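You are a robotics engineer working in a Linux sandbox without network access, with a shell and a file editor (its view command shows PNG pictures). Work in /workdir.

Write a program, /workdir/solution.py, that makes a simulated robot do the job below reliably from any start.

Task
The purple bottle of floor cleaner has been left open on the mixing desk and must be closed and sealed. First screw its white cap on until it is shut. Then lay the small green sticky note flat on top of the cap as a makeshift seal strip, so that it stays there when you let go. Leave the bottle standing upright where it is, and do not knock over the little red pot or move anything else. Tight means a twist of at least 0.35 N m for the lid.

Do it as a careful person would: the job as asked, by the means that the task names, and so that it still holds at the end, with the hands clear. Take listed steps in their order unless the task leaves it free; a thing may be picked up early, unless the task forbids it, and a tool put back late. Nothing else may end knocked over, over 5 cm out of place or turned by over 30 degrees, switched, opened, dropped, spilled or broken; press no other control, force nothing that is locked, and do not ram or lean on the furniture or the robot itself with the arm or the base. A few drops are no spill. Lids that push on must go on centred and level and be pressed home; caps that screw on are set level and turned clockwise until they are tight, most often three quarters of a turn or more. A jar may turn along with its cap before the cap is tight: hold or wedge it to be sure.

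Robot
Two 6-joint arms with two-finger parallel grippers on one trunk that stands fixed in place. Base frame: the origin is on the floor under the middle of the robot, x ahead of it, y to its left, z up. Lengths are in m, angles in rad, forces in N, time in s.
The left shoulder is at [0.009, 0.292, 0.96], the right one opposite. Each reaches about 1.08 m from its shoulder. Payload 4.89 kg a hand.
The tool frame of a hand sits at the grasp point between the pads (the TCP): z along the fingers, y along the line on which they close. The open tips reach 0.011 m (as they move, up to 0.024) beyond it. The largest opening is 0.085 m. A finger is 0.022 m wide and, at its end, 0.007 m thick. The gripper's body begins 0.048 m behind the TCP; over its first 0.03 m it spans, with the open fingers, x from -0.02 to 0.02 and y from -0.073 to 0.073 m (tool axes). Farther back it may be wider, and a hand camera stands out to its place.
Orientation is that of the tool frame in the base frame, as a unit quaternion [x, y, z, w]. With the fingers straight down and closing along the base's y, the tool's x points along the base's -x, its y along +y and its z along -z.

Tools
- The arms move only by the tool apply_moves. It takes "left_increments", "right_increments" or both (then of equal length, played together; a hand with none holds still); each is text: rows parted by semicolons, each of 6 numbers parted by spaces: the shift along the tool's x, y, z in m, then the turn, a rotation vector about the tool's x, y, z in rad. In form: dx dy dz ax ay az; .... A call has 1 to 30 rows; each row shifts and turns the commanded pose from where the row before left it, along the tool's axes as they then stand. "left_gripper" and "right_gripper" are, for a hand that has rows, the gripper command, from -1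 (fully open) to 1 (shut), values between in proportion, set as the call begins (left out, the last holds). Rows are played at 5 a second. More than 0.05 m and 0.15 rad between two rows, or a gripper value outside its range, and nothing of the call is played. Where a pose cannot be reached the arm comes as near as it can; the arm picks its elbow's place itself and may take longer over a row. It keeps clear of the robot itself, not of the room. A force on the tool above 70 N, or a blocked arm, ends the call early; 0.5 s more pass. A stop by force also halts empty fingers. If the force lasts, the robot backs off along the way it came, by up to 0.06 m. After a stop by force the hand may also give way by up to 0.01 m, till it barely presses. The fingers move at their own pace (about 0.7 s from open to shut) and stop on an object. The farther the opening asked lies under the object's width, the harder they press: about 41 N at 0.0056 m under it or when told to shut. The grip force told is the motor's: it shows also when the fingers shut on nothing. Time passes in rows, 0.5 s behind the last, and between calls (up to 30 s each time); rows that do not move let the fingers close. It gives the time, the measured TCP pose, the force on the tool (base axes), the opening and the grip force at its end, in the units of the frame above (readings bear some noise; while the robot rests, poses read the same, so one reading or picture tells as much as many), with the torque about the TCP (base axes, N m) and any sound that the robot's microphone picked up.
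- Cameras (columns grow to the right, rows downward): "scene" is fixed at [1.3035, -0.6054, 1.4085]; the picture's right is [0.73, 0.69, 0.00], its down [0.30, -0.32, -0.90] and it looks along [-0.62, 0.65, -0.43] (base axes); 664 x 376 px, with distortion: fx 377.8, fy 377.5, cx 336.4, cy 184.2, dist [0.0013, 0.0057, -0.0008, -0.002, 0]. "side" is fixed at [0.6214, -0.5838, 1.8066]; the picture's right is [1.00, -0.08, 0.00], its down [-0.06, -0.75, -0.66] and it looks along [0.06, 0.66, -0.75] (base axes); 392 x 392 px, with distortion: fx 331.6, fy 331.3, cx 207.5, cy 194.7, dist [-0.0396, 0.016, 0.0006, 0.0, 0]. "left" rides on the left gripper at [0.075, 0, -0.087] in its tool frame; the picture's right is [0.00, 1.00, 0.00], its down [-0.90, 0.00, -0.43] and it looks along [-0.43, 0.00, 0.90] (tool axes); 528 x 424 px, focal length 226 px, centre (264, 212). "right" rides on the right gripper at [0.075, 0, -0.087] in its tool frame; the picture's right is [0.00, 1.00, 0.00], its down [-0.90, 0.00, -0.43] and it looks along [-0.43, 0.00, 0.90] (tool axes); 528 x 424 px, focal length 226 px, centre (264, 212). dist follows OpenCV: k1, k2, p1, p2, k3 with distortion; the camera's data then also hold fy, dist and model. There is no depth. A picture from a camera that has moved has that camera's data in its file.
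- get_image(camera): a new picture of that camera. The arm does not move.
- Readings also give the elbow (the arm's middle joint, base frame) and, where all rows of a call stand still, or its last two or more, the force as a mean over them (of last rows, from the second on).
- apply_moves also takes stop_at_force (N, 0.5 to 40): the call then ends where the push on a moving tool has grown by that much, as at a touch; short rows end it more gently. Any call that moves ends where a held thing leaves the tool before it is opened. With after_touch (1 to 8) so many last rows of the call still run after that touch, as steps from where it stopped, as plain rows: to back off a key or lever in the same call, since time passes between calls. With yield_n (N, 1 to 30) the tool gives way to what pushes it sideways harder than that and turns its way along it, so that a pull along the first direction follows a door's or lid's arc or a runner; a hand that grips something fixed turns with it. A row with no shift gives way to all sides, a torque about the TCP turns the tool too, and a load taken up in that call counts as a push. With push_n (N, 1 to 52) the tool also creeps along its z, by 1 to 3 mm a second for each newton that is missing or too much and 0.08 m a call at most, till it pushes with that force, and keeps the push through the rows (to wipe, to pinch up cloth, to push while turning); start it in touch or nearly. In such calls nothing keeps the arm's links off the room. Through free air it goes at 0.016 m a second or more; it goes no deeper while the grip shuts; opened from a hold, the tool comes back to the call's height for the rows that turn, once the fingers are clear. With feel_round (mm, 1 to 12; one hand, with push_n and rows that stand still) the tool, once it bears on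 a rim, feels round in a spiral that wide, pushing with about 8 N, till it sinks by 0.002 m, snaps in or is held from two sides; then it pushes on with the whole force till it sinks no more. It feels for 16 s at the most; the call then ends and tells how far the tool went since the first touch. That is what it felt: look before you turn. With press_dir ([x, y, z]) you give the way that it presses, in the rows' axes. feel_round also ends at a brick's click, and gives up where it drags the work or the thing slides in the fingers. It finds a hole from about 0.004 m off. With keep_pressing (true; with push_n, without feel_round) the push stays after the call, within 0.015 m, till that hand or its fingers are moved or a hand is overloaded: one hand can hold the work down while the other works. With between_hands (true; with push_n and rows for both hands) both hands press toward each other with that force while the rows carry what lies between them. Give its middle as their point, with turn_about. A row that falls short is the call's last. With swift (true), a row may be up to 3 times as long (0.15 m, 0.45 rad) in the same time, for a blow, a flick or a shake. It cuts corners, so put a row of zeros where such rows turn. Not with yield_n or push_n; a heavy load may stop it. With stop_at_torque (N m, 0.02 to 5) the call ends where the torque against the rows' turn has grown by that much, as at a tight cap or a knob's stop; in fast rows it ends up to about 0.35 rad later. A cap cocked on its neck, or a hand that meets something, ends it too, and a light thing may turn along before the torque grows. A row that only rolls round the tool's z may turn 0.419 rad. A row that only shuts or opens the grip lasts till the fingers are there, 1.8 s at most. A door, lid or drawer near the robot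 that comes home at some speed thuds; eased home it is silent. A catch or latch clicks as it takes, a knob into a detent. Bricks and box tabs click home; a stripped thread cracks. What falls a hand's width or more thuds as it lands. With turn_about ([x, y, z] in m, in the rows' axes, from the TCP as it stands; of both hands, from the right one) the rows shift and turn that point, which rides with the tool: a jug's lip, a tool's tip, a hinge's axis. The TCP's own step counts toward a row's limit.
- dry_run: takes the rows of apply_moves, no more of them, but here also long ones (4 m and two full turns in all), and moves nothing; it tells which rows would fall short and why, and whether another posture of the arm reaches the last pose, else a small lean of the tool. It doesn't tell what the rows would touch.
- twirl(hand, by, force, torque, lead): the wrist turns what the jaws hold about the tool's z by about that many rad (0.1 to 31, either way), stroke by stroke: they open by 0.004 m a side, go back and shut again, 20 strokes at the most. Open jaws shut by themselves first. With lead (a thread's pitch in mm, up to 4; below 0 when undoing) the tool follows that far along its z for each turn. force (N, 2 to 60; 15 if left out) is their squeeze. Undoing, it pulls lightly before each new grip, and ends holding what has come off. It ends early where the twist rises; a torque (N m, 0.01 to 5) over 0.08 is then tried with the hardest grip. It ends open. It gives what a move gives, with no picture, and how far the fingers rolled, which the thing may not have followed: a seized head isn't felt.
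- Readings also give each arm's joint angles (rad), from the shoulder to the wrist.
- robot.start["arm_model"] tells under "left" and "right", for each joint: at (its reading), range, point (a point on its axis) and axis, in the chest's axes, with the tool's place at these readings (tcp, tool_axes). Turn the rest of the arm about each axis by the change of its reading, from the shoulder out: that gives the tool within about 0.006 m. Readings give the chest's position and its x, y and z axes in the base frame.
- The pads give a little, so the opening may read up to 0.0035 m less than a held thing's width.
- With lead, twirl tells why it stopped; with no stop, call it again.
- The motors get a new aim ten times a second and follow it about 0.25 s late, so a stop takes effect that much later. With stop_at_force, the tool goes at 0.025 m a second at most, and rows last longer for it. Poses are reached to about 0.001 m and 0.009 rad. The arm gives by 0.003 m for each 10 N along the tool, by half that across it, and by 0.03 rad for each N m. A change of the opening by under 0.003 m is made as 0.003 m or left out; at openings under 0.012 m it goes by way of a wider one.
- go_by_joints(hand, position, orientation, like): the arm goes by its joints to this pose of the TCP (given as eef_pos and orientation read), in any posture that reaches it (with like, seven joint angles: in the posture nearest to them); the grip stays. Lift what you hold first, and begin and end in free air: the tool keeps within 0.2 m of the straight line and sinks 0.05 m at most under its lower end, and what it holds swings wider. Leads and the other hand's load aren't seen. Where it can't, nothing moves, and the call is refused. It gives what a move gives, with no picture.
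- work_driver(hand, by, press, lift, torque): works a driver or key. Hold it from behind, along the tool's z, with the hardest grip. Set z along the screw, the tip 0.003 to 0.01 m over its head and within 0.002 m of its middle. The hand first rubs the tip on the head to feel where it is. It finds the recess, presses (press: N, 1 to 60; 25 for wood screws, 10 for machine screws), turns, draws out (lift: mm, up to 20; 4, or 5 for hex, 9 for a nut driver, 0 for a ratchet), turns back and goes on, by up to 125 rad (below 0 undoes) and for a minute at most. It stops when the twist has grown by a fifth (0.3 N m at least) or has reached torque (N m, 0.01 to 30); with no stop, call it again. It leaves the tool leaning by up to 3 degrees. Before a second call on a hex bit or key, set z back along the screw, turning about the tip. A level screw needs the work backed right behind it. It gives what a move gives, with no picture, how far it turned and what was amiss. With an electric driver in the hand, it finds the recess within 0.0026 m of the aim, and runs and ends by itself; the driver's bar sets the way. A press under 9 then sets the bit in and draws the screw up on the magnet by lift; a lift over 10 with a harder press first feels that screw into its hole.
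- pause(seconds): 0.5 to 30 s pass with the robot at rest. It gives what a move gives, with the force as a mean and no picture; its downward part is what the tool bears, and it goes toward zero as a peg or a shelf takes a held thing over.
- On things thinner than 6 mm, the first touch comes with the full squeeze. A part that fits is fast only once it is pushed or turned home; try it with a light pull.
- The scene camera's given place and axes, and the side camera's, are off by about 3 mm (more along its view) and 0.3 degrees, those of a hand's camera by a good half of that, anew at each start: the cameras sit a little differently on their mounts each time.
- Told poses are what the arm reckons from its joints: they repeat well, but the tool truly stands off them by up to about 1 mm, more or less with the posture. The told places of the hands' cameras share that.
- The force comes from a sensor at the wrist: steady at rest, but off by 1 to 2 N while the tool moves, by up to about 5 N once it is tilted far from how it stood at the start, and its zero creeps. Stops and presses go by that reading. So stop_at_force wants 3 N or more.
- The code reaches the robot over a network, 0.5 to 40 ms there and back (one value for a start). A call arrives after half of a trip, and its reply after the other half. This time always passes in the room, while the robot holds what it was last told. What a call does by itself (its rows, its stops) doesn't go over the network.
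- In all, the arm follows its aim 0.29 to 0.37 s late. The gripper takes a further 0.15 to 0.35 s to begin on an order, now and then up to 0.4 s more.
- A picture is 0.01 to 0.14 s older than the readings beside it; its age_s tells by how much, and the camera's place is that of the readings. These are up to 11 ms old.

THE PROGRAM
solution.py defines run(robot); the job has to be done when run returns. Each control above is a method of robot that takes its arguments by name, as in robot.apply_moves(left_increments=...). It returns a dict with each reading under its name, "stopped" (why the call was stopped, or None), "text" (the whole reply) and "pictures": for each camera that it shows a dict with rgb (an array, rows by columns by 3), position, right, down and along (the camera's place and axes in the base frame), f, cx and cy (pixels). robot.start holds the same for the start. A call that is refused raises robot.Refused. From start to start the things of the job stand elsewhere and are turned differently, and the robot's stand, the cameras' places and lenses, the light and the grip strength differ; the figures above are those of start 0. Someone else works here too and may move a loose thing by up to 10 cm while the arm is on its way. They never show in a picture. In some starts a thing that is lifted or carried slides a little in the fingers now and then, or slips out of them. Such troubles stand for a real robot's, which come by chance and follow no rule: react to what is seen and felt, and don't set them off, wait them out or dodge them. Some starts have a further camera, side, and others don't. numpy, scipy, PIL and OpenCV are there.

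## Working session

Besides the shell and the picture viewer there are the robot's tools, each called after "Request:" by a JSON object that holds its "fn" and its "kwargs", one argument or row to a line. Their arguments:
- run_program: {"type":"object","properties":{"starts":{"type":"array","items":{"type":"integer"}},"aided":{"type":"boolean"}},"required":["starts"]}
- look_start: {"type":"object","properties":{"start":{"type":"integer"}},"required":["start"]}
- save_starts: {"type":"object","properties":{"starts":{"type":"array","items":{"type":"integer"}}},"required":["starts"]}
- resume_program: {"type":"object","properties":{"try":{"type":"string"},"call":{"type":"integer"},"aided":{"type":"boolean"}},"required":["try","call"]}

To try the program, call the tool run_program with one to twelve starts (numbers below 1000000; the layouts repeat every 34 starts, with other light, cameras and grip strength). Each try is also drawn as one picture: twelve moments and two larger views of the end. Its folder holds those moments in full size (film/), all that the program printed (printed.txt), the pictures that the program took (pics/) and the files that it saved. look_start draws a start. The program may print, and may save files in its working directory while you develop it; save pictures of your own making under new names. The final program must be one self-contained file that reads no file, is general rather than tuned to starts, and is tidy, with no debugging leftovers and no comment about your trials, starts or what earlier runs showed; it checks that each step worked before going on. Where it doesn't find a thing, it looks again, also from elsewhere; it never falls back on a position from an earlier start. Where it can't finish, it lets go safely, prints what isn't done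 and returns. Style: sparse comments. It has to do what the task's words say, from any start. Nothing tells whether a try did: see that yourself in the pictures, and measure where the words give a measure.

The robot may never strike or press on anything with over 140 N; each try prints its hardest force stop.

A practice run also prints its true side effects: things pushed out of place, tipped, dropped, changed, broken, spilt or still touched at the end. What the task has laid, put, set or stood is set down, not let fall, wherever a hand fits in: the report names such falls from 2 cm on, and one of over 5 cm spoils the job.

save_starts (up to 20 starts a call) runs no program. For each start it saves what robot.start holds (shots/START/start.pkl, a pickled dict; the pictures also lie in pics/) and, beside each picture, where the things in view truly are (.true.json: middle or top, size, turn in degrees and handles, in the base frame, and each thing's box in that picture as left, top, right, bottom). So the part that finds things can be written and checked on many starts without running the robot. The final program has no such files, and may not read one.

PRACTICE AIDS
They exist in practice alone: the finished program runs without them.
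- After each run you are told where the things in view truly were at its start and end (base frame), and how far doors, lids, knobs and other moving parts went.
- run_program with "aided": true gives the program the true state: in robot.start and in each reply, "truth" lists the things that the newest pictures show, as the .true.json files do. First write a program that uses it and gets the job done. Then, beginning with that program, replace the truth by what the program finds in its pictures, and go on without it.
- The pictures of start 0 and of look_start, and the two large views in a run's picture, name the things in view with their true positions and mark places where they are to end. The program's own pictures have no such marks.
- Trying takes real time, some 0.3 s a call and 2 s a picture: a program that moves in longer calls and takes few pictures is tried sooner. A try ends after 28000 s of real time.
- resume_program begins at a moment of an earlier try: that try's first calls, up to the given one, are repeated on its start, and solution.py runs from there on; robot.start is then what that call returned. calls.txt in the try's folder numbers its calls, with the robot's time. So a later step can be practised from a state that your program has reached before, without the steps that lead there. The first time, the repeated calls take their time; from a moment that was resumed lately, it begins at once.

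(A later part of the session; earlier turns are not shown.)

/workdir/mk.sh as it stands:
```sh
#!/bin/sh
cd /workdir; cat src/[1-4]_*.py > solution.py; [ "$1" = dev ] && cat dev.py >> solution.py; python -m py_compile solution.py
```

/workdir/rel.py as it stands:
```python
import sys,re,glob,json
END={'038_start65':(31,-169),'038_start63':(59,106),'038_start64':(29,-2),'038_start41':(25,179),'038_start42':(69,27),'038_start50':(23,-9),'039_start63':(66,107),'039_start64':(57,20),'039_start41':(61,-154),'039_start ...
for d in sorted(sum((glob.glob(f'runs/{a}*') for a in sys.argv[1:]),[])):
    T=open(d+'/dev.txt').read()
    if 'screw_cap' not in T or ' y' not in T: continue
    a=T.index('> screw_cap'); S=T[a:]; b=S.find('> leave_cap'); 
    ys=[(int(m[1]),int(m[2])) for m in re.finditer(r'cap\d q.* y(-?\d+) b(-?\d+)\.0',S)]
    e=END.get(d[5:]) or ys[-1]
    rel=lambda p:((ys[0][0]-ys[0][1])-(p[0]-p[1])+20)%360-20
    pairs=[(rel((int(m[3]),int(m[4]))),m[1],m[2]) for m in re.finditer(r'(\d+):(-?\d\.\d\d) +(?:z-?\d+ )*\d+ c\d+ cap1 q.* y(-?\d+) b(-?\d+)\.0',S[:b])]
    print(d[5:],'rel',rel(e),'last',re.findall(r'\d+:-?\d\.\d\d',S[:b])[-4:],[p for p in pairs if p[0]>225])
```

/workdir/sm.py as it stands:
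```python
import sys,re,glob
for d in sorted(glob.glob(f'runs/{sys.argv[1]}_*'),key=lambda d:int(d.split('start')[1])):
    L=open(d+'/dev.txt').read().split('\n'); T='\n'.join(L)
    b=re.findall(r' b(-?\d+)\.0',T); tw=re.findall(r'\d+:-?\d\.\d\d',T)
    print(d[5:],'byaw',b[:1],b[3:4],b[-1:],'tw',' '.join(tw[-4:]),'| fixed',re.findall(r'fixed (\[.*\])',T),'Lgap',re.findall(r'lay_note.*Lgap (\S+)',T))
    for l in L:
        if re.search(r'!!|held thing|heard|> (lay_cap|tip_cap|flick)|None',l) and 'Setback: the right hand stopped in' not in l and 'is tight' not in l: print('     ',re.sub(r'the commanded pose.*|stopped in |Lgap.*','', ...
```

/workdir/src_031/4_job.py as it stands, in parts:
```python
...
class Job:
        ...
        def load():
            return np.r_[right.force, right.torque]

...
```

```bash
cd /workdir && python sm.py 040; python rel.py 040; echo; tail -45 runs/040_start163/dev.txt | cut -c1-170; echo; tail -22 runs/040_start74/dev.txt | cut -c1-170
```

```text
040_start70 byaw ['40'] ['38'] ['-2'] tw 240:0.53 244:0.20 246:0.43 250:0.59 | fixed ['[-0.3 -0.7 -0.1]'] Lgap ['0.3']
      stop 37 row 3 (right hand): the held thing left the tool; 
      stop 64 row 1 (left hand): the held thing left the tool; 
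      6:0.05       stop 77 row 1 (left hand): the held thing left the tool; 
      102:0.06       stop 206 row 1 (left hand): the held thing left the tool; 
040_start74 byaw ['127'] ['130'] ['131'] tw 260:0.41 264:0.50 266:0.53 270:0.53 | fixed [] Lgap ['0.3']
      > flick_note c157 t242 
      heard 180 thud
      heard 181 thud, thud
040_start76 byaw ['32'] ['32'] ['23'] tw 268:0.40 272:0.58 276:0.48 280:0.54 | fixed ['[-1.4 -0.  -0.4]'] Lgap ['0.3']
      stop 19 row 1 (left hand): the held thing left the tool; 
      stop 23 row 6 (left hand): the held thing left the tool; 
      stop 30 row 1 (left hand): the held thing left the tool; 
      stop 32 row 1 (left hand): the held thing left the tool; 
      stop 33 row 1 (left hand): the held thing left the tool; 
      stop 35 row 3 (left hand): the held thing left the tool; 
      54:-0.01 64:-0.05       stop 72 row 5 (left hand): the held thing left the tool; 
      74:-0.01       stop 74 row 5 (left hand): the held thing left the tool; 
      84:0.03       stop 76 row 5 (left hand): the held thing left the tool; 
      98:0.01 108:-0.01       stop 87 row 1 (left hand): the held thing left the tool; 
      118:0.02       stop 89 row 5 (left hand): the held thing left the tool; 
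      128:0.09 132:0.05       stop 92 row 1 (left hand): the held thing left the tool; 
040_start99 byaw ['-149'] ['-156'] ['161'] tw 288:0.44 292:0.35 296:0.47 300:0.52 | fixed ['[0.7 1.2 0.6]'] Lgap ['0.4']
      stop 19 row 2 (left hand): the held thing left the tool; 
      stop 20 row 5 (left hand): the held thing left the tool; 
040_start101 byaw ['-124'] ['-123'] ['-122'] tw 248:0.47 252:0.42 256:0.59 260:0.58 | fixed ['[ 0.5 -0.   0.3]'] Lgap ['0.3']
      stop 19 row 2 (left hand): the held thing left the tool; 
040_start163 byaw ['-168'] ['-168'] ['-169'] tw 262:0.37 266:0.48 270:0.61 274:0.62 | fixed ['[-1.  -0.2  0.2]'] Lgap ['0.5', '0.5', '0.5', '0.5']
      stop 15 row 1 (left hand): the held thing left the tool; 
      stop 16 row 6 (left hand): the held thing left the tool; 
      !! 201 Setback: the left hand fell short of its place
      !! 208 Setback: the right hand fell short of its place
      !! 213 Setback: the right hand fell short of its place
      !! 218 Setback: the right hand fell short of its place
      !! 225 Not done: the note is not on the cap (the right hand fell short of its place).
040_start101 rel 268 last ['248:0.47', '252:0.42', '256:0.59', '260:0.58'] [(229, '220', '-0.02'), (266, '256', '0.59')]
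040_start163 rel 265 last ['262:0.37', '266:0.48', '270:0.61', '274:0.62'] [(248, '252', '0.12'), (264, '270', '0.61')]
040_start70 rel 260 last ['240:0.53', '244:0.20', '246:0.43', '250:0.59'] [(227, '204', '-0.06'), (234, '210', '-0.08'), (241, '216', '0.10'), (240, '222', '0.27'), (247, '228', '0.18'), (251, '234', '0.45'), (254, '240', '0.53'), (257, '246', '0.43')]
040_start74 rel 264 last ['260:0.41', '264:0.50', '266:0.53', '270:0.53'] [(226, '228', '0.05'), (261, '266', '0.53')]
040_start76 rel 265 last ['268:0.40', '272:0.58', '276:0.48', '280:0.54'] [(259, '264', '0.45'), (264, '272', '0.58')]
040_start99 rel 266 last ['288:0.44', '292:0.35', '296:0.47', '300:0.52'] [(251, '264', '0.16'), (264, '288', '0.44')]

   9 c30 cap2 q0.97 err [-0.6  1.2 -1.9] tilt 0 y-90 b-168.0
      lying q0.55 yaw 45   10 c30 lying2 q0.55 err [-4.9  1.2 -5.2] tilt 0 y-90 b-168.0
   11 c37 cap1 q0.73 err [-0.6  0.7 -2.3] tilt 0 y-90 b-168.0
> seat_cap c37 t58 Lgap 67.1 Rgap 38.7 FL [ 5.2 -3.5  1.4] FR [-1.   1.  -0.6]
      stop 39 stopped in row 3 (right hand): the force on the tool changed by as much as was asked; the 
      stop 40 stopped in row 3 (right hand): it sank and bears again, or is held from two sides; the com
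   12 c42 cap1 q0.95 err [-0.3  0.6 -1.3] tilt 0 y-90 b-168.0
> screw_cap c42 t70 Lgap 67.1 Rgap 54.9 FL [ 5.1 -3.3  0.9] FR [-1.3  1.1 -0.3]
   13 c47 cap1 q0.93 err [-0.5  0.6 -1.2] tilt 0 y-90 b-168.0
10:-0.01 20:0.02 28:0.10    14 c57 cap1 q0.94 err [-0.4  0.6 -1.5] tilt 0 y-117 b-168.0
38:0.06 48:0.07 56:0.11    15 c67 cap1 q0.93 err [-0.4  0.3 -1.7] tilt 0 y-145 b-168.0
66:0.08 76:0.03 84:0.05    16 c77 cap1 q0.93 err [-0.5  0.3 -2. ] tilt 0 y-172 b-168.0
94:0.00 104:-0.01 112:-0.05    17 c87 cap1 q0.96 err [-1.2  0.9 -1.4] tilt 0 y160 b-169.0
122:0.04 132:0.04 140:0.01    18 c97 cap1 q0.95 err [-0.3  1.4 -1.6] tilt 0 y132 b-169.0
150:0.01 160:0.05 168:0.05    19 c107 cap1 q0.95 err [-0.1  0.8 -2.1] tilt 0 y104 b-170.0
178:0.00 188:0.06 196:0.01    20 c117 cap1 q0.96 err [-0.8  1.5 -1.4] tilt 0 y76 b-170.0
206:-0.04 216:-0.03 > clamp_bottle c121 t182 Lgap 67.1 Rgap 39.3 FL [ 6.  -3.7  2.3] FR [-3.3  3.3  6.3]
224:0.06    21 c129 cap1 q0.96 err [-0.4  0.3 -1.8] tilt 0 y48 b-169.0
234:0.03 244:0.02 252:0.12    22 c139 cap1 q0.97 err [-0.2  1.4 -2.2] tilt 0 y21 b-169.0
262:0.37 266:0.48 270:0.61    23 c149 cap1 q0.95 err [-0.5  1.4 -1.3] tilt 0 y5 b-169.0
274:0.62 > leave_cap c152 t228 Lgap 55.9 Rgap 39.3 FL [ 7.5 -4.6 20.4] FR [-3.7  2.9  8.8]
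> release_bottle c155 t233 Lgap 55.9 Rgap 60.3 FL [ 6.  -3.2 20.8] FR [-1.2  1.2 -1.1]
> take_note c159 t238 Lgap 84.8 Rgap 60.3 FL [ 5.3 -4.   1. ] FR [-0.9  1.8 -1.1]
   24 c167 note1 q1.00 err [-3.6 -2.   3.1] tilt 0 yaw -0
   25 c169 note2 q1.00 err [-2.7 -1.5  2.1] tilt 0 yaw 0
      apart 69.0
> peel_note c169 t259 Lgap 19.5 Rgap 60.3 FL [ 5.6 -4.   1.7] FR [-0.1  0.6 -0.1]
   26 c174 note1 q1.00 err [-2.3  0.   1.9] tilt 0 yaw 0
   27 c176 note2 q0.99 err [-0.5  0.  -0.6] tilt 0 yaw 0
> pinch_note c178 t279 Lgap 19.5 Rgap 28.1 FL [ 5.4 -3.7  1.5] FR [-0.7  0.8 -1.7]
   28 c182 note2 q0.98 err [-1.8 -0.8  1.4] tilt 1 yaw -1
      fixed [-1.  -0.2  0.2]
> lay_note c190 t294 Lgap 0.5 Rgap 44.7 FL [ 5.8 -3.8  1.6] FR [-0.5  0.6 -1.6]
   29 c195 cap1 q0.99 err [-0.5 -0.2 -1.9] tilt 0 y4 b-169.0
   30 c197 cap2 q0.98 err [-0.6  0.  -1.9] tilt 0 y4 b-169.0
!! 201 Setback: the left hand fell short of its place
> lay_note c207 t323 Lgap 0.5 Rgap 60.8 FL [ 4.8 -3.7  1.3] FR [-1.   1.5 -1.6]
!! 208 Setback: the right hand fell short of its place
> lay_note c212 t327 Lgap 0.5 Rgap 60.8 FL [ 5.  -3.6  1.1] FR [-1.1  1.4 -1.3]
!! 213 Setback: the right hand fell short of its place
> lay_note c217 t332 Lgap 0.5 Rgap 60.8 FL [ 5.  -3.6  1.3] FR [-1.1  1.5 -1.7]
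!! 218 Setback: the right hand fell short of its place
> leave_cap c222 t336 Lgap 0.5 Rgap 60.8 FL [ 5.1 -3.6  1.5] FR [-1.1  1.6 -1.5]
> release_bottle c225 t338 Lgap 0.5 Rgap 60.8 FL [ 5.  -3.5  1.3] FR [-0.9  1.4 -1.8]
!! 225 Not done: the note is not on the cap (the right hand fell short of its place).

200:0.07 210:0.05 220:0.10 > clamp_bottle c115 t174 Lgap 51.5 Rgap 39.1 FL [-2.1 -1.4  6.7] FR [-0.5  0.   2.3]
228:0.05    19 c123 cap1 q0.99 err [ 2.1  1.7 -0.9] tilt 0 y90 b131.0
238:0.05 248:0.17 252:0.22 256:0.36 260:0.41 264:0.50 266:0.53    20 c137 cap1 q0.98 err [ 1.8  1.7 -1.7] tilt 0 y55 b131.0
270:0.53 > leave_cap c140 t213 Lgap 51.5 Rgap 39.1 FL [-3.4  0.6 19. ] FR [ 1.6 -2.3  5.3]
> release_bottle c143 t217 Lgap 51.5 Rgap 60.1 FL [-2.   0.1 19.7] FR [ 0.   0.1 -1.8]
> take_note c147 t222 Lgap 85.3 Rgap 60.1 FL [-2.1 -0.5 -1.9] FR [-0.3 -0.2 -1.8]
   21 c155 note1 q1.00 err [-5.4 -1.8  2. ] tilt 0 yaw 0
   22 c157 note2 q1.00 err [-4.2 -1.1  0.9] tilt 0 yaw 0
      apart 90.0
> flick_note c157 t242 Lgap 19.2 Rgap 60.1 FL [-1.4 -0.4 -1.7] FR [ 0.2  0.1 -0.1]
> pinch_note c157 t242 Lgap 19.2 Rgap 60.1 FL [-1.4 -0.4 -1.7] FR [ 0.2  0.1 -0.1]
   23 c161 note2 q1.00 err [-1.1 -0.6 -1. ] tilt 0 yaw 0
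> lay_note c168 t256 Lgap 0.3 Rgap 60.1 FL [-2.6 -1.6 -2.2] FR [ 0.1  0.1 -0. ]
   24 c172 cap1 q1.00 err [-0.2  2.1 -0.4] tilt 0 y52 b131.0
   25 c174 cap2 q0.99 err [ 0.4  2.  -0.9] tilt 0 y52 b131.0
   26 c179 note1 q0.77 err [  3.2  -5.8 -14.6] tilt 3 yaw -90
      heard 180 thud
> pin_note c180 t274 Lgap 0.3 Rgap 60.1 FL [-3.7 -0.5 -1.2] FR [-0.5 -0.8 -1.6]
      heard 181 thud, thud
      stop 182 stopped in row 8 (right hand): the force on the tool changed by as much as was asked; the 
   27 c190 note1 q0.63 err [ 0.5  2.6 -0.3] tilt 0 yaw -0
!! 194 The cap is tight and the note lies on it.
```

View /workdir/runs/040_start163/film.png

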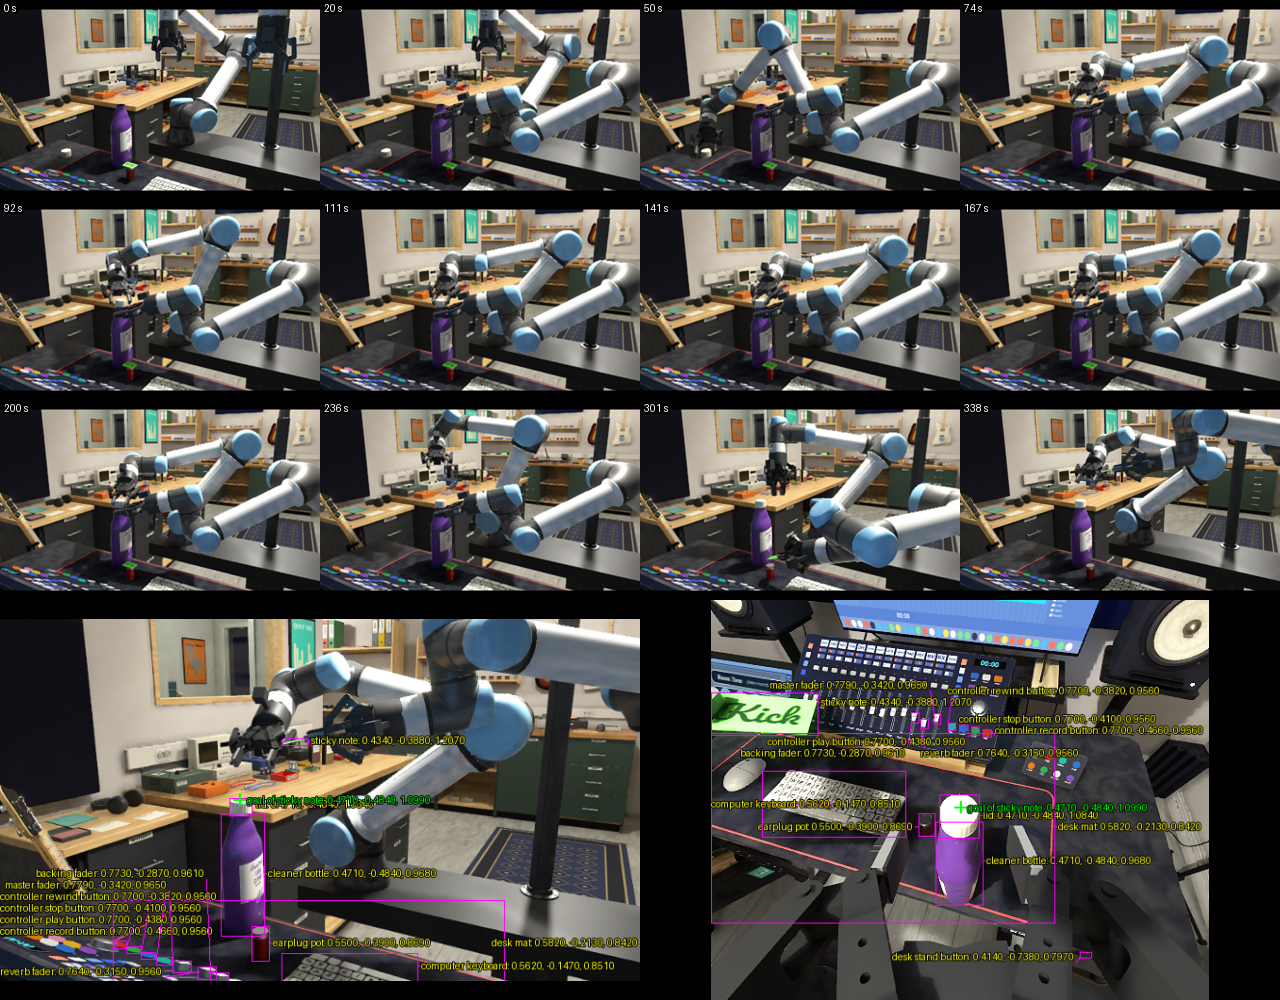

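View /workdir/runs/040_start74/film.png

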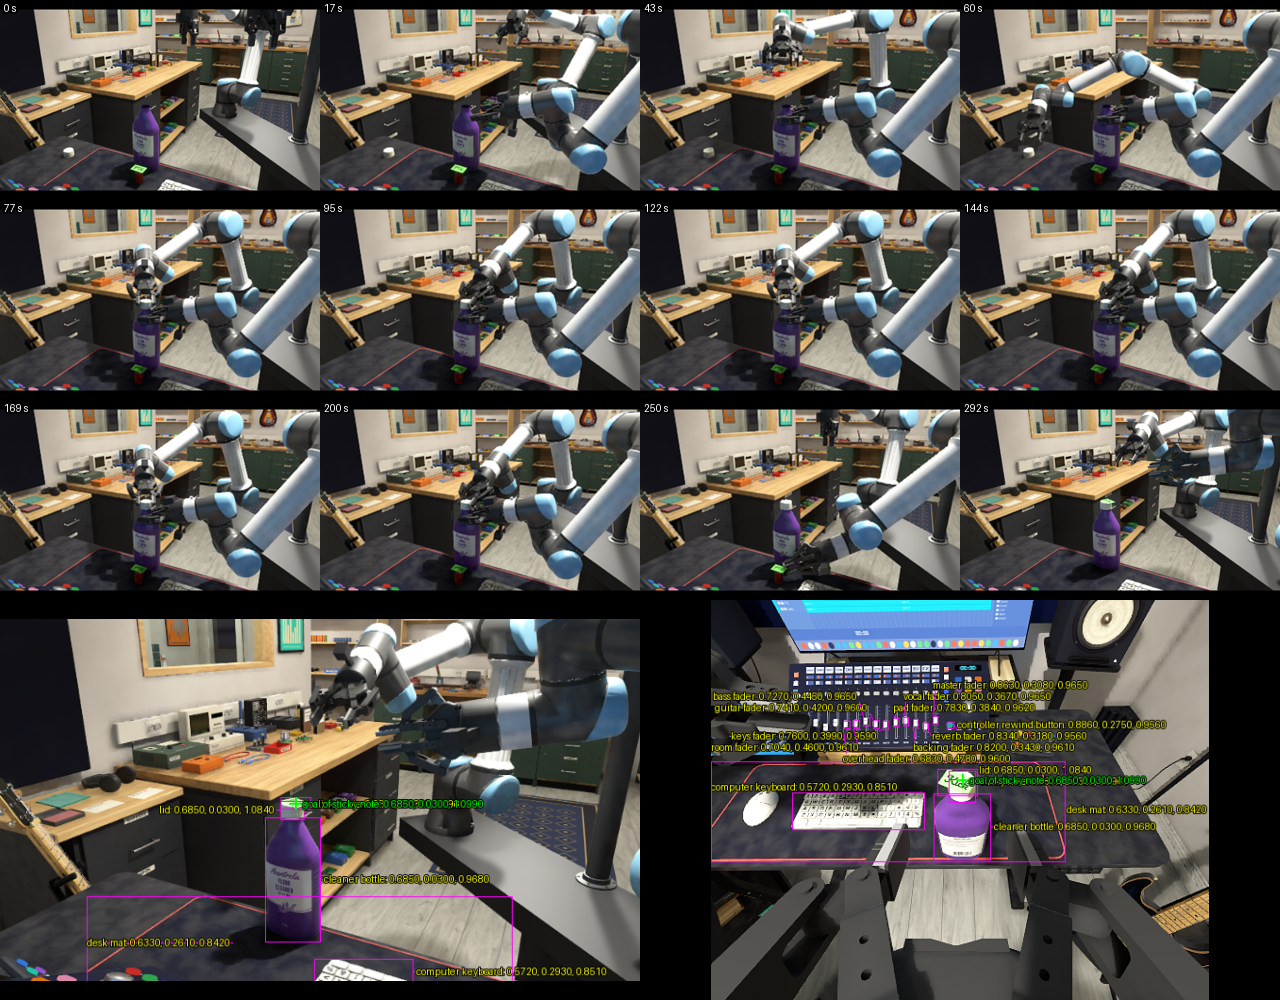

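```bash
cd /workdir && ls runs/040_start74/pics | tail -12; sed -n 158,182p runs/040_start74/calls.txt | cut -c1-220; echo; sed -n 196,210p runs/040_start163/calls.txt | cut -c1-260; cat sheet.py
```

```text
191_left.json
191_left.png
193_left.json
193_left.png
206_right.json
206_right.png
208_right.json
208_right.png
213_right.json
213_right.png
225_right.json
225_right.png
158 245.5 s apply_moves
159 245.5 s get_image
160 247.0 s apply_moves
161 247.0 s get_image
162 248.3 s apply_moves
163 249.9 s apply_moves
164 251.4 s apply_moves
165 252.8 s apply_moves
166 254.0 s apply_moves
167 255.3 s apply_moves
168 256.5 s apply_moves
169 262.2 s apply_moves
170 263.0 s apply_moves
171 264.7 s apply_moves
172 264.7 s get_image
173 266.3 s apply_moves
174 266.3 s get_image
175 268.2 s apply_moves
176 269.9 s apply_moves
177 270.7 s apply_moves
178 272.0 s apply_moves
179 272.0 s get_image
180 273.5 s apply_moves
181 275.1 s apply_moves
182 277.3 s apply_moves

196 311.5 s apply_moves
197 311.6 s get_image
198 313.5 s apply_moves
199 315.4 s apply_moves
200 316.2 s apply_moves
201 317.1 s apply_moves
202 317.9 s apply_moves
203 318.8 s apply_moves
204 320.1 s apply_moves
205 321.3 s apply_moves
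206 322.2 s apply_moves
207 323.0 s apply_moves
208 323.9 s apply_moves
209 324.7 s apply_moves
210 325.6 s apply_moves
import cv2,numpy as np,sys,glob,os
out=sys.argv[1]; cols=int(sys.argv[2]); fs=sys.argv[3:]
ims=[cv2.imread(f) for f in fs]; H=max(i.shape[0] for i in ims); W=max(i.shape[1] for i in ims)
L=[]
for f,im in zip(fs,ims):
    c=np.zeros((H,W,3),np.uint8); c[:im.shape[0],:im.shape[1]]=im; cv2.putText(c,'/'.join([f.split('/')[1],os.path.basename(f)]),(5,18),0,0.55,(0,255,255),2); L.append(c)
while len(L)%cols: L.append(L[0]*0)
cv2.imwrite(out,np.vstack([np.hstack(L[i:i+cols]) for i in range(0,len(L),cols)]))
```

```bash
cd /workdir && python - <<'E'
import pickle,cv2,numpy as np
L=pickle.load(open('runs/040_start74/log.pkl','rb'))
ims=[L[23][1][0],L[23][1][1],L[24][1][0],L[25][1][1],L[26][1][0],L[27][1][0]]
ims=[cv2.cvtColor(np.asarray(p['rgb']),cv2.COLOR_RGB2BGR) for p in ims]
cv2.imwrite('v/a74.png',np.vstack([np.hstack(ims[:3]),np.hstack(ims[3:])]))
E
ls runs/040_start74/film runs/040_start74
```

```text
runs/040_start74:
calls.txt
dev.txt
film
film.png
log.pkl
pics
printed.txt
solution.py
state.pkl

runs/040_start74/film:
00_0s.png
01_17s.png
02_43s.png
03_60s.png
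04_77s.png
05_95s.png
06_122s.png
07_144s.png
08_169s.png
09_200s.png
10_250s.png
11_292s.png
```

View /workdir/v/a74.png

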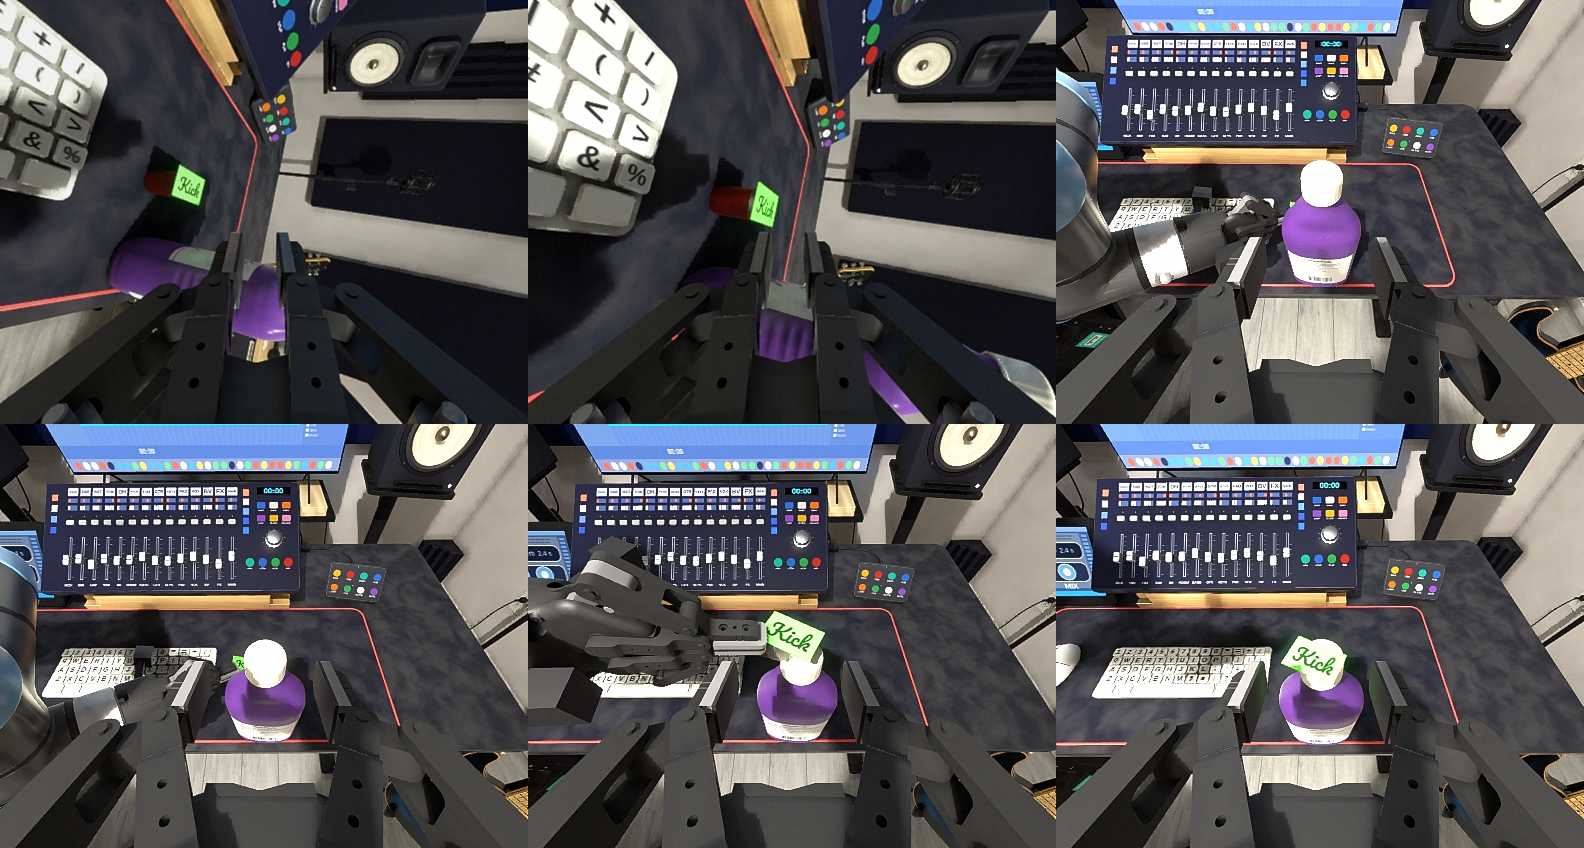

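```bash
cd /workdir && python - <<'E'
import pickle,cv2,numpy as np
L=pickle.load(open('runs/040_start74/log.pkl','rb'))
a=np.asarray(L[26][1][0]['rgb'])[160:300,190:330]; b=np.asarray(L[25][1][1]['rgb'])[190:330,180:320]; c=np.asarray(L[24][1][0]['rgb'])[160:300,180:320]
im=np.hstack([cv2.resize(x,None,fx=3.5,fy=3.5,interpolation=cv2.INTER_CUBIC) for x in (c,b,a)])
im=(255*(im/255.)**0.6).astype(np.uint8)
cv2.imwrite('v/b74.png',cv2.cvtColor(im,cv2.COLOR_RGB2BGR))
E
grep -l flick_note runs/*/dev.txt | tr '\n' ' '; ls runs | wc -l; cat rs.sh; cat early.py | head -40
```

```text
runs/035_start40/dev.txt runs/040_start74/dev.txt 107
#!/bin/sh
# usage: rs.sh folder step call 'python code using j'
cd /workdir; ./mk.sh dev
cat >> solution.py <<X

def _run(robot):
    j = _resume(robot, '$1', ('$2', $3)); _N[0] += $3
    L, A = j.left, j.right
    def show(tag, cam='scene'):
        robot.get_image(camera=cam); _note('##', tag, [(n, t['centre'], t['yaw'], t['tilt']) for n, t in _TRUTH.items() if n in ('lid', 'sticky note', 'earplug pot')], 'gaps %.1f %.1f' % (L.gap * 1000, A.gap * 1000), L.force, A.force)
    def after(obj, name, cam='scene'):
        f = getattr(obj, name)
        def g(*a, **k): r = f(*a, **k); show(name, cam); return r
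        setattr(obj, name, g)
    try:
        exec("""$4""", {**globals(), **locals()})
    except Setback as e: print('Setback', e)
X
def _run(robot):
    j = Job(robot); j.survey(); j.hold_bottle(); j.retry(j.put_cap_on, j.set_cap_aside, tries=15); j.screw_cap(); j.leave_cap(); j.release_bottle(); robot.get_image(camera='scene')
    _note('END', _TRUTH['cleaner bottle'])
```

View /workdir/v/b74.png

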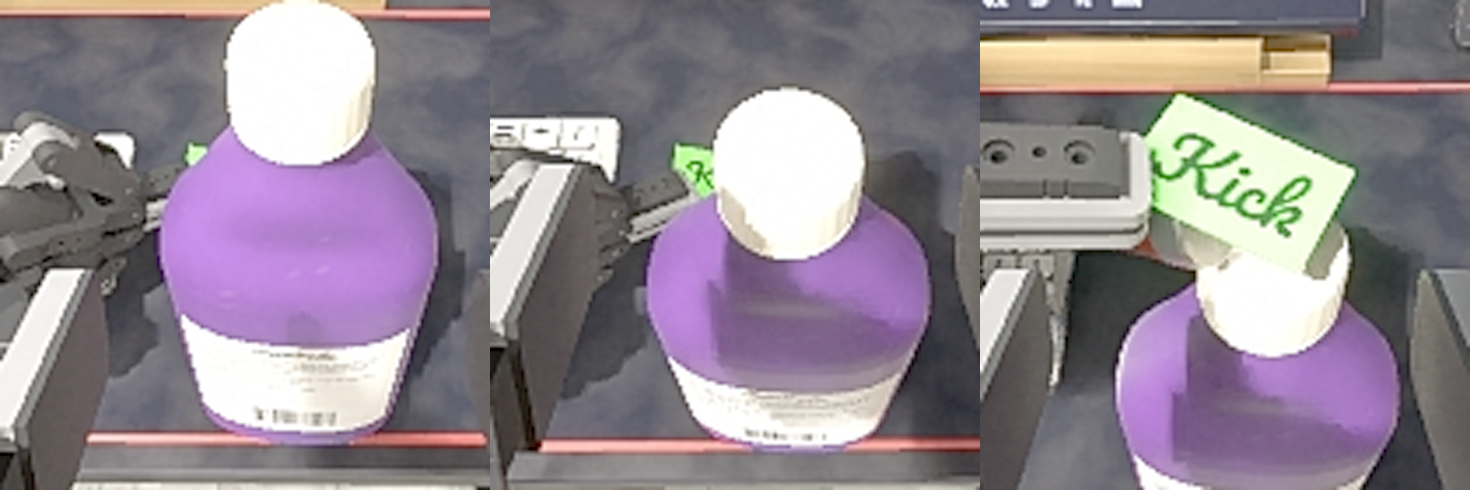

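```bash
cd /workdir && cat mock.py; wc -l e*.py; tail -n 25 e9.py | cut -c1-200; echo ....; tail -n 25 e10.py | cut -c1-200
```

```text
"""kinematic mock: python mock.py layouts reps [move]"""
import pickle,sys,re,traceback,builtins
from reach import truth
from multiprocessing import Pool
SRC=''.join(open(f'src/{f}').read() for f in ['1_head.py','2_vision.py','3_arm.py','4_job.py'])
def one(arg):
    s,seed,move=arg
    import numpy as np
    AP=[]; out=[]; G={'_TRUTH':{'lid':{'centre':np.zeros(3),'tilt':0}},'_note':lambda *a,**k:(AP.append(round(a[1])) if 'apart' in a[0] else None),'_true':lambda t:None,'print':lambda *a:out.append(' '.join(map(str,a)))}
    exec(SRC,G); H={}
    exec(SRC.replace('spare=0.001','spare=0.0002').replace('< 0.12 + 15','< 0.03 + 15'),H)
    globals().update({k:G[k] for k in 'UP rad level bearing Rotation CAP LYING_CAP NECK NOTE Grasp'.split()})
    rng=np.random.default_rng(seed*100+s); st=pickle.load(open(f'shots/{s}/start.pkl','rb')); T=truth(s)
    W={'bottle':np.array(T['cleaner bottle']['centre'])+UP*.109,'cap':np.array(T['lid']['centre']),'note':np.array(T['sticky note']['centre'])}
    yaw=rad(T['sticky note']['yaw']); S={'held':None,'turned':0,'note':None,'lying':False,'upside':False}
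    if move:
        for k in move.split(','):
            if k=='upside': S['upside']=True; continue
            for _ in range(100):
                p=W[k]+level(rng.uniform(0,7))*rng.uniform(0.03,0.1)
                if all(np.linalg.norm((p-W[o])[:2])>0.085 for o in W if o!=k) and np.hypot(p[0],p[1])<1.06: W[k]=p; break
    pot=W['note'].copy()
    class Rob:
        class Refused(Exception): pass
        start=st
        def __init__(r):
            r.ch={a:H['Chain'](st,a) for a in('left','right')}; r.r=dict(st); r.n=0; r.minc={}
        def pose(r,a): return np.array(r.r[a+'_eef_pos']),Rotation.from_quat(r.r[a+'_orientation']).as_matrix()
        def set(r,a,p,R,q):
            r.r[a+'_eef_pos']=p; r.r[a+'_orientation']=Rotation.from_matrix(R).as_quat(); r.r[a+'_joint angles']=np.insert(q,2,0)
            if a=='right' and S['held'] is not None and not S.get('on'): W['cap']=p+R@S['held']
            if a=='right' and S.get('tip') and (p+.024*R[:,2])[2]<0.874 and R[2,2]<-0.52: S['lying']=False; S['tip']=0; S['ang']=np.degrees(np.arccos(abs(R[:,2]@level(S['lyaw']))))
            if a=='left' and S['note'] is not None: W['note']=p+R@S['note']
            c=p+Grasp.HAND[:,:3]@R.T; b=W['bottle']
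            for name,d in (('bottle',np.maximum(np.linalg.norm((c-b)[:,:2],axis=1)-np.interp(b[2]-c[:,2],[0.02,0.06],[0.017,0.045]),c[:,2]-b[2]-0.02)-Grasp.HAND[:,3]),
                           ('desk',c[6:,2]-Grasp.HAND[6:,3]-0.826),('pot',np.maximum(np.linalg.norm((c-pot)[:,:2],axis=1)-0.014,c[:,2]-0.894)-Grasp.HAND[:,3])):
                if name!='desk' and np.linalg.norm((p-(b if name=='bottle' else pot))[:2])<0.06: d=d[6:]
                key=a[0]+name
                if d.min()<r.minc.get(key,(1,))[0]: r.minc[key]=(d.min(),[f.name for f in traceback.extract_stack() if f.filename=='<string>'][-4:-1])
        def go_by_joints(r,hand,position,orientation,like):
            R=Rotation.from_quat(orientation).as_matrix(); r.set(hand,np.array(position),R,np.delete(like,2)); return dict(r.r)
        def apply_moves(r,**k):
            r.n+=1; a='left' if 'left_increments' in k else 'right'; p,R=r.pose(a); q=np.delete(r.r[a+'_joint angles'],2); ch=r.ch[a]; extra={}
            if a+'_gripper' in k:
                gap=0.0425*(1-k[a+'_gripper']); tip=p+0.01*R[:,2]; w=0
                if a=='left' and np.linalg.norm(p-W['bottle']+UP*.036)<0.03: w=0.064
                if a=='right' and np.linalg.norm(tip-W['cap']-UP*.005)<0.015:
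                    w=0.039
                    if gap<w: S['held']=R.T@(W['cap']-p); S['R']=R
                if a=='right' and gap>0.04 and S['held'] is not None:
                    S['held']=None
                    if np.linalg.norm(W['cap']-W['bottle'])<0.02: S['on']=True; W['cap']=W['bottle']+UP*(0.009-0.0005*S['turned'])
                    else:
                        W['cap'][2]=0.853
                        if S['upside'] and np.abs(R[2,0]-S['R'][2,0])>0.5: S['upside']=False; S['lying']=True; S['lyaw']=bearing(R[:,2])
                if a=='right' and gap<0.01 and S['lying']: S['tip']=1
                if a=='right' and np.linalg.norm(tip-pot+UP*.036)<0.025: w=0.0275
                if a=='left' and gap<0.003 and np.linalg.norm(tip-W['note'])<0.04: w=0.0004; S['note']=R.T@(W['note']-p)
                if a=='left' and gap>0.005 and S['note'] is not None:
                    S['note']=None
                    if np.linalg.norm(W['note']-W['cap'])<0.04: W['note'][2]=W['cap'][2]+0.012
                r.r[a+'_finger_gap']=max(gap,w); r.r[a+'_gripper_force']=30*(gap<w)
            for row in k[a+'_increments'].split(';'):
                v=np.array(row.split(),float)
                if np.linalg.norm(v[:3])>0.0501 or np.linalg.norm(v[3:])>0.1501: raise r.Refused('row too long')
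                R0=R; p=p+R@v[:3]; R=R@Rotation.from_rotvec(v[3:]).as_matrix()
                q1=ch.solve(p,R,q[4]*ch.q0[4]<0)
                if q1 is None or np.abs(q1-q).max()>1.0:
                    extra[a+' hand out of reach']=1; out.append(f'OOR {a} q{q.round(2)} {None if q1 is None else q1.round(2)} '+str([f.name for f in traceback.extract_stack() if f.filename=='<string>'][-5:-1])); break
                q=q1; r.set(a,p,R,q)
                if a=='right' and S['held'] is not None and S.get('on'): S['turned']-=G['wrap'](bearing(R[:,2])-bearing(R0[:,2]))
                if 'stop_at_force' in k and a=='right' and S['held'] is not None and not S.get('on') and np.linalg.norm((W['cap']-W['bottle'])[:2])<0.02 and W['cap'][2]<W['bottle'][2]+0.011: break
            r.r['right_ft_torque']=np.array([0,0,0.7*(S['turned']>rad(260) and S['held'] is not None)])
            return {**r.r,**extra,'stopped':None}
        def get_image(r,camera):
            if camera not in('left','right'): return {'pictures':{camera:st['pictures'][camera]}}
            p,R=r.pose(camera)
            return {'pictures':{camera:dict(rgb=np.zeros((424,528,3),np.uint8),position=p+R@[.075,0,-.087],right=R[:,1],down=R@[-.9,0,-.43],along=R@[-.43,0,.9],f=226+(camera=='right'),cx=264,cy=212)}}
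    bias=dict(zip((False,True),rng.uniform(-.005,.005,2)))
    def meas(views,thing,guess,span,sd):
        p=W[thing.name]; px=views[-1].project(p[None])[0]
        ok=np.linalg.norm((p-guess[:3])[:2],np.inf)<span+0.003 and 5<px[0]<523 and 5<px[1]<419
        if thing.name=='cap' and (thing is LYING_CAP)!=S['lying']: ok=False
        return (np.r_[p+bias[views[-1].f[0]==227]*(0.6+0.4*rng.random())*(level(bearing(views[-1].axes[2]))-0.4*UP)+rng.normal(0,1,3)*.0007,S.get('lyaw',0) if thing.name=='cap' else yaw+rng.normal(0,.02)],0.9) if ok else (np.r_[guess[:3],0],0.1)
    G['measure']=meas; G['spot']=lambda views,shapes,places:W[shapes[0].name]+rng.normal(0,1,3)*[.006,.006,.004]
    G['search']=lambda *a:(W['bottle'],None); G['View'].hollow=lambda v,c,n:S['upside'] or S['lying'] and rng.random()<.5
    G['View'].shows=lambda *a:True
    r=Rob(); SB=G['Setback']
    def init(e,m): Exception.__init__(e,m+' @'+'/'.join([f.name for f in traceback.extract_stack() if f.filename=='<string>'][-4:]))
    SB.__init__=init
    G['run'](r)
    if AP and min(AP)<66: out.append('apart %s'%AP)
    if S.get('ang',90)<60: out.append('tip angle %.0f'%S['ang'])
    bad=[o for o in dict.fromkeys(out) if 'is tight and' not in o]
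    col={k:(round(v[0]*1000),v[1]) for k,v in r.minc.items() if v[0]<-0.004}
    return s,seed,r.n,any('is tight and' in o for o in out),bad,col,{k:(v[:2]*1000).round().tolist() for k,v in (('b',W['bottle']),('n',pot))}
if __name__=='__main__':
    L=range(34) if sys.argv[1]=='all' else map(int,sys.argv[1].split(',')); mv=sys.argv[3] if len(sys.argv)>3 else ''
    res=Pool().map(one,[(s,k,mv) for s in L for k in range(int(sys.argv[2]))],1)
    seen=set()
    for s,seed,n,ok,bad,col,pos in res:
        key=(s,ok,tuple(bad[:1]),tuple(col))
        if (bad or col) and key not in seen and len(seen)<16: seen.add(key); print(s,seed,'OK' if ok else 'FAIL',[b[:190] for b in bad[:2]],col or '',pos if mv else '')
    print(sum(r[3] for r in res),'of',len(res),'clean',sum(not(r[4] or r[5]) for r in res),'calls',max(r[2] for r in res))
   26 e1.py
   43 e10.py
   22 e2.py
   18 e3.py
   12 e4.py
   37 e5.py
   22 e6.py
   73 e7.py
   20 e8.py
   25 e9.py
    3 early.py
    5 ed.py
  306 total
def run(robot):
    L = Arm(robot, 'left'); A = Arm(robot, 'right')
    t = tr(robot.start, 'sticky note'); n = np.array(t['centre']); yaw = t['yaw']
    dip, dz = 20, 0
    nm = ('sticky note', 'earplug pot')
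    R = aim(D(45), D(25), np.pi); v = unit(np.r_[R[:2, 2], 0])
    A.travel(n - 0.2 * v + UP * 0.2, R); A.line(n - 0.1 * v + UP * 0.037 + np.array([0.02, -0.02, 0]), R)
    h = D(yaw + 35); R = aim(h, D(dip), -np.pi / 2); z = R[:, 2]; u = unit(np.r_[z[:2], 0]); M = np.array([u, cross(UP, u), UP])
    def st(tag):
        r = robot.get_image(camera='right')
        o = [t and ((M @ (np.array(t['centre']) - n) * 1000).round().astype(int).tolist(), t['yaw'], t['tilt']) for t in [tr(r, k) for k in nm]]
        print(tag, 'F', (M @ (L.F - F0)).round(1), 'gap', L.gap, o); return [np.array(tr(r, k)['centre']) for k in nm]
    p = n - 0.0175 * u + UP * dz / 1000 - 0.024 * z
    L.travel(p - 0.15 * u + UP * 0.3, R, True)
    L.line(p - 0.08 * z + UP * 0.02, R, gap=0.02)
    L.line(p - 0.03 * u); L.line(p, step=0.005, rest=2); F0 = L.F
    L.jaws(0); L.rest(); st('shut')
    L.shift(-0.012 * u + 0.004 * UP, step=0.007, rest=2); st('drag')
    L.shift(0.008 * UP, rest=2); st('lift')
    L.shift(0.008 * UP, rest=2); a, b = st('high')
    L.shift(np.r_[(b - a)[:2], 0]); top = L.cp
    for d in (12, 14, 16, 18, 20, 22):
        L.line(top - UP * d / 1000, step=0.004, rest=10); st('down %d' % d)
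        L.line(top - UP * 0.007, step=0.002, rest=2); a, b = st('   up')
        if b[2] > n[2] - 0.0235: break
....
    print('reach', A.reaches(pr, Rr), A.reaches(pr, Rr, True), A.kin.solve(pr, Rr, False))
    A.travel(pr - 0.12 * v + UP * 0.3, Rr)
    A.line(pr - 0.10 * v + UP * 0.06, Rr, gap=0.045); st('pot far')
    A.line(pr - 0.05 * v + UP * 0.005, Rr); st('pot near')
    A.line(pr, step=0.01, rest=2); A.show('at pot'); A.jaws(0.024); A.rest(); A.show('pot held'); st('pot held')
    L.line(p - 0.04 * u + UP * 0.015); L.look('note near')
    L.line(p - 0.02 * u); L.line(p, step=0.005, rest=2); st('at note')
    L.jaws(0); L.rest(); st('shut')
    for k in range(4):
        L.shift(0.005 * UP, rest=3); st('lift')
    L.shift(0.03 * UP - 0.02 * u, rest=3); st('high')
    A.jaws(0.045); A.shift(-0.06 * v + UP * 0.005, step=0.02); st('freed')
    A.shift(-0.06 * v + UP * 0.1); A.shift(UP * 0.15)
    top = c + UP * 0.012
    R2 = aim(h, D(8), -np.pi / 2); z2 = R2[:, 2]
    p2 = top - 0.0215 * u - 0.024 * z2
    print('reach', L.reaches(p2, R2, True))
    L.shift(UP * 0.2 - 0.03 * u); L.line(p2 + UP * 0.04, R2)
    Rv = aim(hr, D(25), np.pi); A.travel(top - 0.09 * v + UP * 0.09, Rv); st('above')
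    L.line(p2 + UP * 0.012, rest=2); st('low'); L.look('low')
    L.line(p2 + UP * 0.005, step=0.003, rest=2); st('low')
    L.line(p2 + UP * 0.001, step=0.003, rest=2); st('down'); L.look('down')
    L.jaws(0.015); L.rest(); st('open')
    L.shift(-0.03 * u, step=0.01, rest=2); st('away'); L.look('away')
    L.shift(-0.05 * u + UP * 0.05); st('away'); L.look('away')
```

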